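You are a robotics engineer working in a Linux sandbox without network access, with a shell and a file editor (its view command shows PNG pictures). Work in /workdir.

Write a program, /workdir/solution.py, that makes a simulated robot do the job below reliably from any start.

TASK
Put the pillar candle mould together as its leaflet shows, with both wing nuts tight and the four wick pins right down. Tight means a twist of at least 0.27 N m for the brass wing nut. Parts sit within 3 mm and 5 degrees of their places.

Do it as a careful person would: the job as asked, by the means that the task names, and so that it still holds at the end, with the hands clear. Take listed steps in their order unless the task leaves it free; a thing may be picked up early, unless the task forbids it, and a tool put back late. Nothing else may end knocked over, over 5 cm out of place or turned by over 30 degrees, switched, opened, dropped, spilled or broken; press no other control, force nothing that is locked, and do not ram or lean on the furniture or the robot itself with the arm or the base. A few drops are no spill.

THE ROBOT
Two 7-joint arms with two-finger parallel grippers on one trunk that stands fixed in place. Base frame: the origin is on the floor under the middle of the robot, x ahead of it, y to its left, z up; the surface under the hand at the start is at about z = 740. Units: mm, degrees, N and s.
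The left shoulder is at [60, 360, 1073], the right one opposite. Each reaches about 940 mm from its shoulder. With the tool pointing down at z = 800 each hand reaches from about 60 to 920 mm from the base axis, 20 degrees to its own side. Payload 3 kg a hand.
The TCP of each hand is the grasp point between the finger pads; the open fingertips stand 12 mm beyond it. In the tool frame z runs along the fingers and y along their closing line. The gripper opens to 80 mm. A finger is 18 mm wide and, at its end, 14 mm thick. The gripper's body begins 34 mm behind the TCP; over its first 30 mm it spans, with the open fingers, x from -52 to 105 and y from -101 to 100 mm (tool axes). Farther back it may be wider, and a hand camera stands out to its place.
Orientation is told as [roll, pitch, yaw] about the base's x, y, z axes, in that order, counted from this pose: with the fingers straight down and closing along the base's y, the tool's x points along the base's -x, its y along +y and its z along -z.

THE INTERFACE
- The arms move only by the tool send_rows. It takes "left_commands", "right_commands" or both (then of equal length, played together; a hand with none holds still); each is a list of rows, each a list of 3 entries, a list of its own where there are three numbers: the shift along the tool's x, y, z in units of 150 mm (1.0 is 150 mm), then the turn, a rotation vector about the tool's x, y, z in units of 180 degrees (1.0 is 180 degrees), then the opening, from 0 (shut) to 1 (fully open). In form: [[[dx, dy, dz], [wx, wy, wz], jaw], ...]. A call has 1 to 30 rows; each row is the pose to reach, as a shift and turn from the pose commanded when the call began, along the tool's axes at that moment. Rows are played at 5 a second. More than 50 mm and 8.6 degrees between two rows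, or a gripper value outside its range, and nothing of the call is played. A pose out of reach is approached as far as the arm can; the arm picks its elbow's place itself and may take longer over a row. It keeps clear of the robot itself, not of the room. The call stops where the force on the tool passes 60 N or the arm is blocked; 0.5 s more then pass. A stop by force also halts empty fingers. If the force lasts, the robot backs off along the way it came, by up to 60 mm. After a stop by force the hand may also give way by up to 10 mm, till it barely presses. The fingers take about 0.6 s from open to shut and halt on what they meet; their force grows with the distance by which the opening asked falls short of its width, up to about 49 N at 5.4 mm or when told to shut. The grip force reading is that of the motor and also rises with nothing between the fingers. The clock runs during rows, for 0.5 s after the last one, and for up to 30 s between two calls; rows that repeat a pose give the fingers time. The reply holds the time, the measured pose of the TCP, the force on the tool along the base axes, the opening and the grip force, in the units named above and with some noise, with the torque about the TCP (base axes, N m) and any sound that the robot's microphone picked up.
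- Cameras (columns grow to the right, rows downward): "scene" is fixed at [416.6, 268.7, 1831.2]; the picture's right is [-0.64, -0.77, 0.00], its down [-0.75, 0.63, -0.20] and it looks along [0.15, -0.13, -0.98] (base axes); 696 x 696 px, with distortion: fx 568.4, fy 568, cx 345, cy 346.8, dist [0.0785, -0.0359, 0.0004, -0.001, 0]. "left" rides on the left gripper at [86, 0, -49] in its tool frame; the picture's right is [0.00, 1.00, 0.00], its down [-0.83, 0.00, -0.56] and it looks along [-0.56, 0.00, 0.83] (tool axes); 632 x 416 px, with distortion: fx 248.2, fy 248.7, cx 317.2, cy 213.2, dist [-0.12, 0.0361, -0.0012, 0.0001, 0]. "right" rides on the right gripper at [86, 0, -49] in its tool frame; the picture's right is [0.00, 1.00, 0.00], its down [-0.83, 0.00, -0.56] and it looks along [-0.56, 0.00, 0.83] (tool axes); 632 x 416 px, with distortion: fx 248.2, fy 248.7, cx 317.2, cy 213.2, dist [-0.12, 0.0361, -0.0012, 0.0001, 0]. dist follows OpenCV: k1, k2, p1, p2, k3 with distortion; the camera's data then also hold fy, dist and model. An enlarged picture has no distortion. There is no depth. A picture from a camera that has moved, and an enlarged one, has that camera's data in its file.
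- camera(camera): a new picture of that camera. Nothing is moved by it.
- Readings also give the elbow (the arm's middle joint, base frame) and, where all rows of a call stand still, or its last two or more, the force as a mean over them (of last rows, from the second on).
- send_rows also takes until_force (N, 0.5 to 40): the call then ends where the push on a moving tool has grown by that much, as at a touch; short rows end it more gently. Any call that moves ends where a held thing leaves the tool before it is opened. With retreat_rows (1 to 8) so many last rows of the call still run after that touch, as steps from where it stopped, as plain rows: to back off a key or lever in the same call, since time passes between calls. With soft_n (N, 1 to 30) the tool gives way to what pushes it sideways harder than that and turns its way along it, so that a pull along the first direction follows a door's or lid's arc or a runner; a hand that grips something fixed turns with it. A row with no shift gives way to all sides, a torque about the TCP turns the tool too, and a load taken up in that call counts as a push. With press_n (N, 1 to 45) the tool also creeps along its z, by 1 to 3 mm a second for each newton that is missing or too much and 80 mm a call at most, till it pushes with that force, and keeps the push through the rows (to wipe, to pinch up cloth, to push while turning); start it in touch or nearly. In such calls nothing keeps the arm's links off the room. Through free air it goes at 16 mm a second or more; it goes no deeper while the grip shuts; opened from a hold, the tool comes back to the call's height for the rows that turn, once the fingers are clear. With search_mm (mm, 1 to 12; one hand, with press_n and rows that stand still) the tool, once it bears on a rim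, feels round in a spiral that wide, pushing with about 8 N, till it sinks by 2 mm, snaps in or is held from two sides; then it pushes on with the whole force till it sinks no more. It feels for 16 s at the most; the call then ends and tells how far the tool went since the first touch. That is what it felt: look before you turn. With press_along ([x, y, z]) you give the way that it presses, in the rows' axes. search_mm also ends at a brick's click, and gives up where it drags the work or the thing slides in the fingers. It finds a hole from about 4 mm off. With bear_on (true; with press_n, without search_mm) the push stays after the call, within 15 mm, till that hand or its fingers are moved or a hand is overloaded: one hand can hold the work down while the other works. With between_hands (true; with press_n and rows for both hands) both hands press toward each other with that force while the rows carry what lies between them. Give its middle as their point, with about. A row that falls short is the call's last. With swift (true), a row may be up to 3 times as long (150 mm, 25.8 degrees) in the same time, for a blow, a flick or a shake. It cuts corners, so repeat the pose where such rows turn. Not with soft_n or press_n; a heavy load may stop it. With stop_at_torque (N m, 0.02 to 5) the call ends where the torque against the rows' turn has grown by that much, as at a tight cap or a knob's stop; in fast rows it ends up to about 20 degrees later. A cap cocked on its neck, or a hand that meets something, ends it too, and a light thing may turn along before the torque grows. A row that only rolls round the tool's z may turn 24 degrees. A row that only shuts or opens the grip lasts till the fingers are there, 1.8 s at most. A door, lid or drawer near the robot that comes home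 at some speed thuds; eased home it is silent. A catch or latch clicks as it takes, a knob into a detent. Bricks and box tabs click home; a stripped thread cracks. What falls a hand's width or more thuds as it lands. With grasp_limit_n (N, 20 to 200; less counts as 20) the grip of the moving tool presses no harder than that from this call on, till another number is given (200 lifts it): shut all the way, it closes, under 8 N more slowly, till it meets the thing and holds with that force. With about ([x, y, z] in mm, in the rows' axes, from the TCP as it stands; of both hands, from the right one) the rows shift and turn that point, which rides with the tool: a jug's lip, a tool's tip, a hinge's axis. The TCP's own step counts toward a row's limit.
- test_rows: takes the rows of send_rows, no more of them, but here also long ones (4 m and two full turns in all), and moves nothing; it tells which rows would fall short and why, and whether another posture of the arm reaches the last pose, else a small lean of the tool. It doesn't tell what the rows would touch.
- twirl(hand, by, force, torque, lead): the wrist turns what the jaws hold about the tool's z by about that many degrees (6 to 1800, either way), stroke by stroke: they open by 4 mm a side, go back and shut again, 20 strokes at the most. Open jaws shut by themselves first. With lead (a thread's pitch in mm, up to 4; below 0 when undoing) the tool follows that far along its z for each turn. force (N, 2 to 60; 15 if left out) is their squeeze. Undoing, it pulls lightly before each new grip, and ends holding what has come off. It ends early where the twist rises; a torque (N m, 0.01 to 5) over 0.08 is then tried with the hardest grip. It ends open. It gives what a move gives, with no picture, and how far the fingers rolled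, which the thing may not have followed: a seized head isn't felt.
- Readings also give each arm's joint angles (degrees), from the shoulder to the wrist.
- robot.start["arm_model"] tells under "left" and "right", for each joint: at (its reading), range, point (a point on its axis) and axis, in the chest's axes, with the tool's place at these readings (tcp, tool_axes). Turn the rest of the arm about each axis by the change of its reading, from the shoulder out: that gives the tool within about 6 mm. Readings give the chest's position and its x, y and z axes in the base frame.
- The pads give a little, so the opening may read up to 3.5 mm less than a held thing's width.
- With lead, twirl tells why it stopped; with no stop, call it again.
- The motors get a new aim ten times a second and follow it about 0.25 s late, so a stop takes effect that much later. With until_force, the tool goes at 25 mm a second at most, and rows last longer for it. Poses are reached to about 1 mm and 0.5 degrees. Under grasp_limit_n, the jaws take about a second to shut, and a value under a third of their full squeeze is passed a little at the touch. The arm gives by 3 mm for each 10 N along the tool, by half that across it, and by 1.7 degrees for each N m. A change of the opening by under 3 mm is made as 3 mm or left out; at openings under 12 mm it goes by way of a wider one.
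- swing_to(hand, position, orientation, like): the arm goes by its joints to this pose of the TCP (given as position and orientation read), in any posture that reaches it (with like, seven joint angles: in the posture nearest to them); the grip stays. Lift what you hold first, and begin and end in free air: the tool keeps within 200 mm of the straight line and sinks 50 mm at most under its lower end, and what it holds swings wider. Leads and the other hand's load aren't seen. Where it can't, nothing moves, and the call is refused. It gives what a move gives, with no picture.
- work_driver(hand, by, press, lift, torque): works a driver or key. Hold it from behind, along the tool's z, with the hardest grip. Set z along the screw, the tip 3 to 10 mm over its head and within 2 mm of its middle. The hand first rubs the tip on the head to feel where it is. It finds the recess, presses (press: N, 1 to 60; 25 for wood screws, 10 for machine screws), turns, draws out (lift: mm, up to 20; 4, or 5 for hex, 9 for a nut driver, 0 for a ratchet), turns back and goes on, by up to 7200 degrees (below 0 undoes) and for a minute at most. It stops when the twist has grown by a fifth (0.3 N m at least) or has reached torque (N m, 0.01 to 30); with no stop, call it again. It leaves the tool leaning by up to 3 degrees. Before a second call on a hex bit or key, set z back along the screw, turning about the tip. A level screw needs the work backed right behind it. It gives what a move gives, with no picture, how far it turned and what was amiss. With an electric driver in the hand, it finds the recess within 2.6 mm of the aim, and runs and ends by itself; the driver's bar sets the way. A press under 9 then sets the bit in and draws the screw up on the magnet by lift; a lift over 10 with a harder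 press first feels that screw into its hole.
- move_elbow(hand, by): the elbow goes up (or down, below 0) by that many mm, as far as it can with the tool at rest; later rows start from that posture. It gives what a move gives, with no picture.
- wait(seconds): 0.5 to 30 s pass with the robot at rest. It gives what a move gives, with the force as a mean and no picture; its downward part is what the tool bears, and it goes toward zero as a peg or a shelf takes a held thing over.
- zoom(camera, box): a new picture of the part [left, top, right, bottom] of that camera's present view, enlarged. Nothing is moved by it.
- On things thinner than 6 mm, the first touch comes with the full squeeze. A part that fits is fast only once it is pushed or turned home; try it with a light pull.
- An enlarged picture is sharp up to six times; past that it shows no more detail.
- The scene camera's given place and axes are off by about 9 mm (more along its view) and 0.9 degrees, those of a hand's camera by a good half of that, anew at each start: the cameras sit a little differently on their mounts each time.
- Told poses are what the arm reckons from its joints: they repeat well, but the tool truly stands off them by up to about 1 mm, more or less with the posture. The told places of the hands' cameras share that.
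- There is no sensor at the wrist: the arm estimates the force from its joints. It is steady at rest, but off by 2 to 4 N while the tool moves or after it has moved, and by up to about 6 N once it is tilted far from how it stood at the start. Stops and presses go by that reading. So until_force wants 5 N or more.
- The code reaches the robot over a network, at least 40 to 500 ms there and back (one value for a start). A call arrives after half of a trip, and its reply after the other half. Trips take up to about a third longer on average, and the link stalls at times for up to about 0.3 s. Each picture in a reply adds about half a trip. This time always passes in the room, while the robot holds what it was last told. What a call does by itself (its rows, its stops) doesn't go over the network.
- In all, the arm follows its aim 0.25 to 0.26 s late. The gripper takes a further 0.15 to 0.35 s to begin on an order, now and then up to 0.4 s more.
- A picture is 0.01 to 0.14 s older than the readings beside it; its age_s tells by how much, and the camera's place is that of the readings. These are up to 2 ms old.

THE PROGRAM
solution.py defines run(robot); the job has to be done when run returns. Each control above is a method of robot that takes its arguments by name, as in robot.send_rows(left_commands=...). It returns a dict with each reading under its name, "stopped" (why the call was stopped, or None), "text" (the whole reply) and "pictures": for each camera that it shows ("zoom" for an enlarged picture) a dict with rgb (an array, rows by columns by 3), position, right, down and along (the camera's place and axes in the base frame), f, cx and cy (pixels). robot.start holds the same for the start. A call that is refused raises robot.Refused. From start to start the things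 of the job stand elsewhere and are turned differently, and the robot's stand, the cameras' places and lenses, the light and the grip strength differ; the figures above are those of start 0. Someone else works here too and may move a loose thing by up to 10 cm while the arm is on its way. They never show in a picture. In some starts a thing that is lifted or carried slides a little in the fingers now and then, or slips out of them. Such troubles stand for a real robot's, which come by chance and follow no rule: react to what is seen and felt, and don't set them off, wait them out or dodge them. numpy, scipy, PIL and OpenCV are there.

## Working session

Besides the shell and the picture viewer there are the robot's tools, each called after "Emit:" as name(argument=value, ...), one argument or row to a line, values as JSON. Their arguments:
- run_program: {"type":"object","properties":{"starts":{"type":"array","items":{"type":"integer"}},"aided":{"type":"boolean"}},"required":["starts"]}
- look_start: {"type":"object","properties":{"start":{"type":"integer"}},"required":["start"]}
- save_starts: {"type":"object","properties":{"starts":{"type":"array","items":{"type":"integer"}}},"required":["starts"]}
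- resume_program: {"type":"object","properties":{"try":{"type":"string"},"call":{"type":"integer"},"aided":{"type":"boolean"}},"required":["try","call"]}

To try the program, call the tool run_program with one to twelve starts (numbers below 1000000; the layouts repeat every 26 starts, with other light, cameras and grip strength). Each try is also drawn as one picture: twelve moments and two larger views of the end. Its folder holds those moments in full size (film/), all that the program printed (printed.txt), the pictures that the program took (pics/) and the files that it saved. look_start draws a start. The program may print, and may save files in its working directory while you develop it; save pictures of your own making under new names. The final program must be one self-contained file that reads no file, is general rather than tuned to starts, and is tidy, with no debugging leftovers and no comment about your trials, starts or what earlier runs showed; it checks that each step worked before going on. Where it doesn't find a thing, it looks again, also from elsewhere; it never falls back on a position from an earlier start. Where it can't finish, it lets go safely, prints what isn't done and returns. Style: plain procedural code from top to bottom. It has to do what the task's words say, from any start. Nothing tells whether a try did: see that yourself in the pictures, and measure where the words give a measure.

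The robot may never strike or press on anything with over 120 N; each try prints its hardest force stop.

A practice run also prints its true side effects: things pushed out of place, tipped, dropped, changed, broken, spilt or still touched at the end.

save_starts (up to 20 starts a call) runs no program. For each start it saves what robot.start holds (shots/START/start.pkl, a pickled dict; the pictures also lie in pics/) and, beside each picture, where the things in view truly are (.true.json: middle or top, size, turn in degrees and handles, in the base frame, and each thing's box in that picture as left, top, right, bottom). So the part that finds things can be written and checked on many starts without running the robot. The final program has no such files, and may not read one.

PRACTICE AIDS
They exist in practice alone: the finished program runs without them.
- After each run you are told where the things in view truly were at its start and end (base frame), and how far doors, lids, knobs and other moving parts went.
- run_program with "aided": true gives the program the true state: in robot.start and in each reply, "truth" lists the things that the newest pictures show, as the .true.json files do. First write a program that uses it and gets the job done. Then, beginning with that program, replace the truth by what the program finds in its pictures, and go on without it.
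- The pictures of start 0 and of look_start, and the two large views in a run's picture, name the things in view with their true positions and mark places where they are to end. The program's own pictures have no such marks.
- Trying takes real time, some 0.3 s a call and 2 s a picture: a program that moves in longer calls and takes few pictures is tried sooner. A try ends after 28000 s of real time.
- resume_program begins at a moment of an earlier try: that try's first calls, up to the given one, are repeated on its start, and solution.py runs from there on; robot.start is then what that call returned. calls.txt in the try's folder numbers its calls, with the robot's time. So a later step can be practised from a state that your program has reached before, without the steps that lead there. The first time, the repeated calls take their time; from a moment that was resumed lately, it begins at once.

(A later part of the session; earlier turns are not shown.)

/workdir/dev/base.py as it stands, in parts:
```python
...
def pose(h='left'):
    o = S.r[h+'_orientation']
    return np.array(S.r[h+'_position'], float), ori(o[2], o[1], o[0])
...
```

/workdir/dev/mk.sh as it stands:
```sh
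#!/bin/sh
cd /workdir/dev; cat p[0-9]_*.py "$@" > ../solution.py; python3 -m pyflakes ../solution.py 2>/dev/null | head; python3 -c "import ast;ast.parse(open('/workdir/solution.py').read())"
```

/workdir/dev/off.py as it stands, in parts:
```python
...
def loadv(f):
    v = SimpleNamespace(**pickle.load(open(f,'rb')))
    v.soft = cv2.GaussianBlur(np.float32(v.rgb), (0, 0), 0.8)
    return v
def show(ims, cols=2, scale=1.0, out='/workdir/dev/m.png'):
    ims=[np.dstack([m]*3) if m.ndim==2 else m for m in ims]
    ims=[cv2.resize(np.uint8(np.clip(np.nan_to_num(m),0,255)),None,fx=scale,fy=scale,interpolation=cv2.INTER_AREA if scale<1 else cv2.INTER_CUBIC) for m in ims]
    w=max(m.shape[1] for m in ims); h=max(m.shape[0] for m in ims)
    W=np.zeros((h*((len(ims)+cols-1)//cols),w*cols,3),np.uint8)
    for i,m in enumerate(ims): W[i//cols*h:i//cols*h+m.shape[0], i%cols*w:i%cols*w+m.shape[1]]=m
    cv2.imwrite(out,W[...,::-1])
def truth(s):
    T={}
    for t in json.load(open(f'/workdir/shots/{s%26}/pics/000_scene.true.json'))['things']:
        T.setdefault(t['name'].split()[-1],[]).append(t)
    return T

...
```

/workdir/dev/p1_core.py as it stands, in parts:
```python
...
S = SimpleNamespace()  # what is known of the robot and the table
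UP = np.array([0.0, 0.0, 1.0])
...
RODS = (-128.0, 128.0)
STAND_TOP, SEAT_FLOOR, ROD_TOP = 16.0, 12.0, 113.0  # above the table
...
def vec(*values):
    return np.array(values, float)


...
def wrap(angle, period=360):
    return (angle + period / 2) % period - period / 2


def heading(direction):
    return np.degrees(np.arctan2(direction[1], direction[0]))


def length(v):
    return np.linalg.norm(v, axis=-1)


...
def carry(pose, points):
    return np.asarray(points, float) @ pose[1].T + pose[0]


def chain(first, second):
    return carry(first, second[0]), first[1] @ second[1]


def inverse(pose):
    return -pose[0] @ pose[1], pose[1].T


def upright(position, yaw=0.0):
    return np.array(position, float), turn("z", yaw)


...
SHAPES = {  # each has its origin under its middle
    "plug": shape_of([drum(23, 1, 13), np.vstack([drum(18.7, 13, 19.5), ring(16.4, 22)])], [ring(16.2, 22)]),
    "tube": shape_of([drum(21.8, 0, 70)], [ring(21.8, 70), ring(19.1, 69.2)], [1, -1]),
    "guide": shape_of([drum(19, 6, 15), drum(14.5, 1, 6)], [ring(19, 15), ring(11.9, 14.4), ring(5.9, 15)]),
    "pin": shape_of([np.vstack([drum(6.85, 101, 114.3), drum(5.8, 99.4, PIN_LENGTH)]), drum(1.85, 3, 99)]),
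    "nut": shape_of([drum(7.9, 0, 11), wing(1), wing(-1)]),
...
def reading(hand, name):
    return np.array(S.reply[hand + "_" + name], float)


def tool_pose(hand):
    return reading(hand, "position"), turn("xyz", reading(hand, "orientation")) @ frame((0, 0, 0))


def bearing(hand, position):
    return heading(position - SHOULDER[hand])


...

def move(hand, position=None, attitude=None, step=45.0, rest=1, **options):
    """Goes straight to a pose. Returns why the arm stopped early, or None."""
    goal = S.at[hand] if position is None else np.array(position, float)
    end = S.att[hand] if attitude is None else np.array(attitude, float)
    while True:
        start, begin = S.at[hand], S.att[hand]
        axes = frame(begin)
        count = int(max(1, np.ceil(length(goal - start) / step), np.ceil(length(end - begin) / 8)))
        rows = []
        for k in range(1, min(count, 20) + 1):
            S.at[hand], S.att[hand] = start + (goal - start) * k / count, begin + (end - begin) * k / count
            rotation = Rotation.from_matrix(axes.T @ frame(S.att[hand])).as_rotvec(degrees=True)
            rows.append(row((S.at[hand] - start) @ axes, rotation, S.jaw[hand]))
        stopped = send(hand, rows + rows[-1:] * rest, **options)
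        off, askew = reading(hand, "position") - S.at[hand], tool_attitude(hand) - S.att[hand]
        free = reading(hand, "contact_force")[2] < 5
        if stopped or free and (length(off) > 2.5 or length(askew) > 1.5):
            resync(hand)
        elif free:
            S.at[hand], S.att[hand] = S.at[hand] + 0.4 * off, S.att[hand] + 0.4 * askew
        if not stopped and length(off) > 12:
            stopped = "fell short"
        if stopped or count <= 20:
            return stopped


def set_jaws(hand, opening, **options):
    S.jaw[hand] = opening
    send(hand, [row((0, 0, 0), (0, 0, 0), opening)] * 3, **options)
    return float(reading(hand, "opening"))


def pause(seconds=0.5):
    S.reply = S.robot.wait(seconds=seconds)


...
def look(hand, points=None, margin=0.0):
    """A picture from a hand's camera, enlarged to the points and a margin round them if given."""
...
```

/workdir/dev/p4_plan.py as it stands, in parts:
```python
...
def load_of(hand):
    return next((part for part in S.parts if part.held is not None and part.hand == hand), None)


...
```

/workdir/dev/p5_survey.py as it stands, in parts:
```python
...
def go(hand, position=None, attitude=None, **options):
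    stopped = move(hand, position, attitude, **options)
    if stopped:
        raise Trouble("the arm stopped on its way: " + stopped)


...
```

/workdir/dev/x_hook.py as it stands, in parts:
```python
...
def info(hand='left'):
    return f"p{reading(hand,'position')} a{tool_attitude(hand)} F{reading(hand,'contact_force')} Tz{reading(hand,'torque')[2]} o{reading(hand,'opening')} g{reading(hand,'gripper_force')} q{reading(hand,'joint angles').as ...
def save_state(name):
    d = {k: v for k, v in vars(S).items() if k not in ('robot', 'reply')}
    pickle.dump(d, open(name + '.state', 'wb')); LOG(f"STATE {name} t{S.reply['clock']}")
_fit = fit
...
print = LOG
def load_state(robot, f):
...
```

```bash
cd /workdir && cat dev/x_run.py; ls runs | tail -50; ls shots; cat shots/0/pics/000_scene.true.json | head -c 2500
```

```text
def run(robot):
    load_state(robot, '032_start0/tight')
    nut = [p for p in loose('nut') if p.pose[0][2] > 800][0]
    place = carry(S.stand, (RODS[0], 0, ROD_TOP))
    def see():
        v = look('left', place[None], 20)
        best = max((_fit([v], SHAPES['nut'], upright(place - 9 * UP, y), (.6, .6, 2, .3, .3, 15), 5) for y in range(0, 180, 20)), key=lambda r: r[1])
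        print('nut', carry(inverse(S.stand), best[0][0]), heading(best[0][1][:, 0]), best[1]); nut.pose = best[0]
    set_jaws('left', 52); go('left', S.at['left'] + 40 * UP); see()
    yaw = -20 + wrap(heading(nut.pose[1][:, 0]) + 90 + 20, 180)
    go('left', None, (yaw, 0, 0)); see()
    go('left', nut.pose[0] + 15 * UP, step=10); set_jaws('left', 0); pause(1); print(info())
    P = S.at['left'].copy()
    for k in range(1, 40):
        send('left', [row((0, 0, 0), (0, 0, 4), 0)] * 4)
        print(k * 4, S.att['left'][0] - tool_attitude('left')[0], reading('left', 'torque'), reading('left', 'opening'), S.reply.get('sound'))
        if k == 2: t0 = reading('left', 'torque')[2]
        if k > 2 and abs(reading('left', 'torque')[2] - t0) > 0.75: break
    resync('left'); set_jaws('left', 52); pause(1); print(info()); see()
    print(S.reply.keys())
002_start1
003_start0
005_start0
006_start0
007_start0
008_start10
008_start12
008_start14
008_start26
008_start3
008_start6
009_start0
010_start0
011_start0
012_start0
013_start0
014_start0
015_start0
016_start0
017_start0
018_start0
019_start0
020_start0
021_start0
022_start0
023_start0
024_start0
025_start0
026_start0
027_start0
028_start0
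029_start0
030_start0
031_start0
032_start0
033_start0
0
1
10
11
12
13
14
15
2
3
4
5
6
7
8
9
{"time_s": 0.0, "things": [{"name": "mould stand", "centre": [670.0, 136.0, 796.0], "size": [296.0, 74.0, 113.0], "yaw": -99.0, "tilt": 0, "foot_top_z": [740.0, 853.0], "box": [255, 348, 288, 383]}, {"name": "red tip plug", "centre": [702.0, 510.0, 751.0], "size": [46.0, 46.0, 22.0], "yaw": -131.0, "tilt": 0, "foot_top_z": [740.0, 762.0], "box": [150, 429, 177, 455]}, {"name": "mould tube", "centre": [612.0, 506.0, 775.0], "size": [44.0, 42.0, 70.0], "yaw": 60.0, "tilt": 0, "foot_top_z": [740.0, 810.0], "box": [171, 465, 208, 492]}, {"name": "blue pin guide", "centre": [836.0, -110.0, 747.0], "size": [38.0, 36.0, 15.0], "yaw": 60.0, "tilt": 0, "foot_top_z": [740.0, 755.0], "box": [358, 183, 377, 202]}, {"name": "wick pin", "centre": [545.0, -138.0, 803.0], "size": [14.0, 14.0, 116.0], "yaw": -65.0, "tilt": 1, "foot_top_z": [745.0, 861.0], "box": [477, 262, 491, 283]}, {"name": "red tip plug", "centre": [764.0, 389.0, 751.0], "size": [46.0, 46.0, 22.0], "yaw": 11.0, "tilt": 0, "foot_top_z": [740.0, 762.0], "box": [183, 364, 209, 388]}, {"name": "mould tube", "centre": [509.0, 323.0, 775.0], "size": [44.0, 42.0, 70.0], "yaw": 128.0, "tilt": 0, "foot_top_z": [740.0, 810.0], "box": [291, 441, 319, 468]}, {"name": "blue pin guide", "centre": [551.0, 118.0, 747.0], "size": [38.0, 36.0, 15.0], "yaw": 159.0, "tilt": 0, "foot_top_z": [740.0, 755.0], "box": [365, 357, 385, 378]}, {"name": "wick pin", "centre": [583.0, -120.0, 803.0], "size": [14.0, 14.0, 116.0], "yaw": -65.0, "tilt": 1, "foot_top_z": [745.0, 861.0], "box": [456, 254, 470, 275]}, {"name": "red tip plug", "centre": [680.0, 358.0, 751.0], "size": [46.0, 46.0, 22.0], "yaw": 70.0, "tilt": 0, "foot_top_z": [740.0, 762.0], "box":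 [222, 386, 248, 410]}, {"name": "mould tube", "centre": [398.0, 386.0, 775.0], "size": [44.0, 42.0, 70.0], "yaw": -179.0, "tilt": 0, "foot_top_z": [740.0, 810.0], "box": [303, 513, 330, 543]}, {"name": "blue pin guide", "centre": [461.0, 66.0, 747.0], "size": [38.0, 36.0, 15.0], "yaw": -54.0, "tilt": 0, "foot_top_z": [740.0, 755.0]}, {"name": "wick pin", "centre": [623.0, -100.0, 803.0], "size": [14.0, 14.0, 116.0], "yaw": -65.0, "tilt": 1, "foot_top_z": [745.0, 861.0], "box": [435, 246, 447, 266]}, {"name": "red tip plug", "centre": [842.0, 418.0, 751.0], "size": [46.0, 46.0, 22.0], "yaw": -108.0, "tilt": 0, "foot_top_z": [740.0, 762.0], "box": [147, 343, 173, 368]}, {"name": "mould tube", "centre": [907.0, 491.0, 775.0], "size": [44.0, 42.0, 70.0], "yaw": 88.0, "tilt": 0, "foot_
```

View /workdir/start0/pics/000_scene.png

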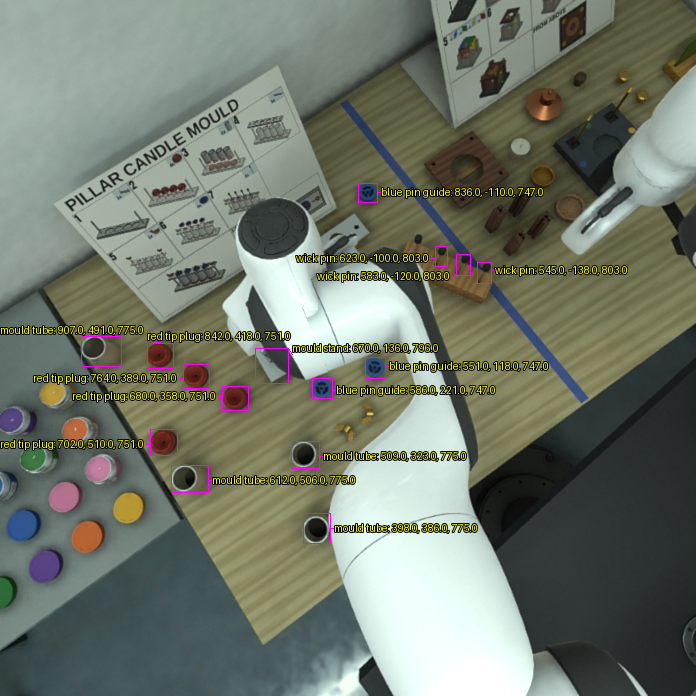

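View /workdir/start0/pics/000_left.png

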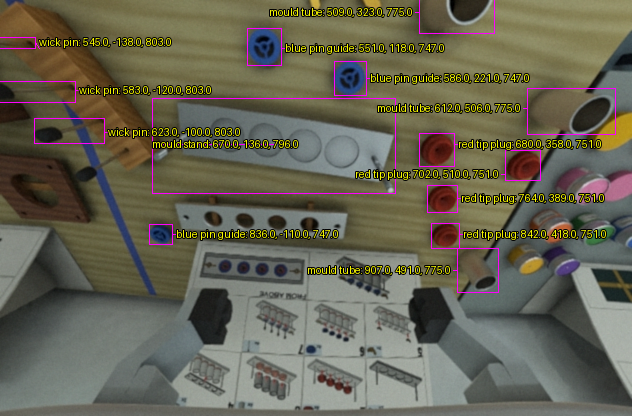

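```bash
cd /workdir/dev && python3 - <<'E'
s=open('p1_core.py').read()
s=s.replace("def move(hand, position=None, attitude=None, step=45.0, rest=1, **options):","def move(hand, position=None, attitude=None, step=45.0, swing=8.0, rest=1, **options):")
s=s.replace("np.ceil(length(end - begin) / 8)))","np.ceil(length(end - begin) / swing)))")
open('p1_core.py','w').write(s)
E
tail -12 ../runs/030_start0/log.txt
cat > x_run.py <<'E'


def run(robot):
    load_state(robot, '030_start0/onrod')
    nut = load_of('left')
    print(info(), bearing('left', S.at['left']))
    place = carry(S.stand, (RODS[0], 0, ROD_TOP))
    def see():
        v = look('left', place[None], 20)
        best = max((_fit([v], SHAPES['nut'], upright(nut.pose[0], y), (.6, .6, 2, .3, .3, 15), 4) for y in range(0, 180, 20)), key=lambda r: r[1])
        print('nut', carry(inverse(S.stand), best[0][0]), heading(best[0][1][:, 0]), best[1]); nut.pose = best[0]
    low = bearing('left', place) - 175
    start = S.att['left'][0]
    t = time.time()
    go('left', S.at['left'] - UP * 1.25 * (start - low) / 360, (low, 0, 0))
    nut.pose = chain(tool_pose('left'), nut.held)
    set_jaws('left', 52); nut.held = None
    go('left', place + 40 * UP); S.jaw['left'] = 20; go('left', None, (low + 115, 0, 0)); see()
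    foot = nut.pose[0][2]
    top = low + 200 + wrap(heading(nut.pose[1][:, 0]) - low - 200, 180)
    for k in range(20):
        go('left', None, (top, 0, 0))
        go('left', vec(*place[:2], foot + 15), step=8, until_force=10)
        a = move('left', None, (low, 0, 0), swing=5, stop_at_torque=0.3)
        foot = max(foot - 0.6, S.table + 103)
        print('stroke', k, a, time.time() - t)
        if a: break
        go('left', None, (low + 10, 0, 0))
        go('left', vec(*place[:2], foot + 40))
        top = low + 200
        if k % 3 == 0: see()
    pause(1.5); print('held', info(), reading('left', 'torque'))
    go('left', None, S.att['left'] + (10, 0, 0)); pause(1.5); print('free', info(), reading('left', 'torque'))
    go('left', vec(*place[:2], foot + 40)); see()
    save_state('tight')
E
./mk.sh x_hook.py x_run.py
```

```text
    l 4r e[-0.12 -0.3  -0.02] p[624.  435.7 888. ] a[-53.1  -0.3  -0.1] F[-1.6 -0.9 -1.3] Tz-0.09 o38.3 g49.1 q[-20  19  13 123  -6  38 -56] t502.6  
    l 14r e[ 0.65 -0.41 -0.42] p[690.9 262.6 887.6] a[-149.8   -0.5   -0.3] F[-2.1  0.3 -0.2] Tz-0.18 o38.3 g48.5 q[ -19   32   30  106  -21   47 -127] t506.1  
    l 2r e[0.15 0.29 0.18] p[690.4 263.3 878.2] a[-150.2   -0.7    0.2] F[-1.3 -1.3  0.8] Tz-0.12 o38.3 g48.6 q[ -18   33   30  106  -22   46 -127] t507.2  
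  fit nut v4 q0.85 n54 d[-0.12  0.14  3.88] r[ 0.08 -0.32  0.27]
[690.27 262.93 871.35] [-150.     -0.14   -0.12] (array([ 0.29, -0.44, 18.46]), array([[-0.,  1., -0.],
       [ 1.,  0.,  0.],
       [ 0., -0., -1.]]))
    l 2r e[-0.07  0.47  0.35] p[690.2 263.4 875.7] a[-150.2   -0.    -0.1] F[-1.  -1.6  0.8] Tz-0.13 o38.3 g49.0 q[ -18   33   29  106  -22   45 -127] t509.1  
    l 6r e[-0.07  0.47  7.45] p[690.2 263.4 869.8] a[-150.2   -0.    -0.1] F[-0.2 -1.7  0.6] Tz-0.14 o38.3 g48.9 q[ -18   34   29  106  -22   45 -127] t510.6 {'until_force': 6} stopped in row 4 (left hand): the force on the tool changed by as much as was asked; the commanded pose now li
stopped in row 4 (left hand): the force on the tool changed by as much as was asked; the commanded pose now lies on the row's line, as far along as the tool got
depth [-0.07  0.47 -1.55]
STATE onrod t510.6
```

Emit:
resume_program(
  try="030_start0",
  call=342,
)

```text
start 0: the program ran to its end; ended at 612 s after 37 calls; force stops 0; side effects: none; picture: runs/034_start0/film.png
truly, at the start (base frame, mm): mould stand middle [670.0, 136.0, 796.0], turned -99.0 degrees; red tip plug middle [702.0, 510.0, 751.0], turned -131.0 degrees; mould tube middle [612.0, 506.0, 775.0], turned 60.0 degrees; blue pin guide middle [836.0, -110.0, 747.0], turned 60.0 degrees; wick pin middle [545.0, -138.0, 803.0], turned -65.0 degrees; red tip plug middle [764.0, 389.0, 751.0], turned 11.0 degrees; mould tube middle [509.0, 323.0, 775.0], turned 128.0 degrees; blue pin guide middle [551.0, 118.0, 747.0], turned 159.0 degrees; wick pin middle [583.0, -120.0, 803.0], turned -65.0 degrees; red tip plug middle [680.0, 358.0, 751.0], turned 70.0 degrees; mould tube middle [398.0, 386.0, 775.0], turned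 -179.0 degrees; blue pin guide middle [461.0, 66.0, 747.0], turned -54.0 degrees; wick pin middle [623.0, -100.0, 803.0], turned -65.0 degrees; red tip plug middle [842.0, 418.0, 751.0], turned -108.0 degrees; mould tube middle [907.0, 491.0, 775.0], turned 88.0 degrees; blue pin guide middle [586.0, 221.0, 747.0], turned 168.0 degrees
truly, at the end (base frame, mm): mould stand middle [670.0, 136.0, 796.0], turned -99.0 degrees; red tip plug middle [658.0, 57.0, 763.0], turned 39.0 degrees; mould tube middle [667.0, 110.0, 800.0], turned 63.0 degrees; blue pin guide middle [836.0, -110.0, 747.0], turned 60.0 degrees; wick pin middle [545.0, -138.0, 803.0], turned -65.0 degrees; red tip plug middle [675.0, 163.0, 763.0], turned 17.0 degrees; mould tube middle [658.0, 58.0, 800.0], turned 131.0 degrees; blue pin guide middle [551.0, 118.0, 747.0], turned 159.0 degrees; wick pin middle [583.0, -120.0, 803.0], turned -65.0 degrees; red tip plug middle [683.0, 216.0, 763.0], turned -41.0 degrees; mould tube middle [675.0, 163.0, 800.0], turned -177.0 degrees; blue pin guide middle [461.0, 66.0, 747.0], turned -54.0 degrees; wick pin middle [623.0, -100.0, 803.0], turned -65.0 degrees; red tip plug middle [667.0, 110.0, 763.0], turned -108.0 degrees; mould tube middle [683.0, 216.0, 800.0], turned 126.0 degrees; blue pin guide middle [586.0, 221.0, 747.0], turned 168.0 degrees
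```

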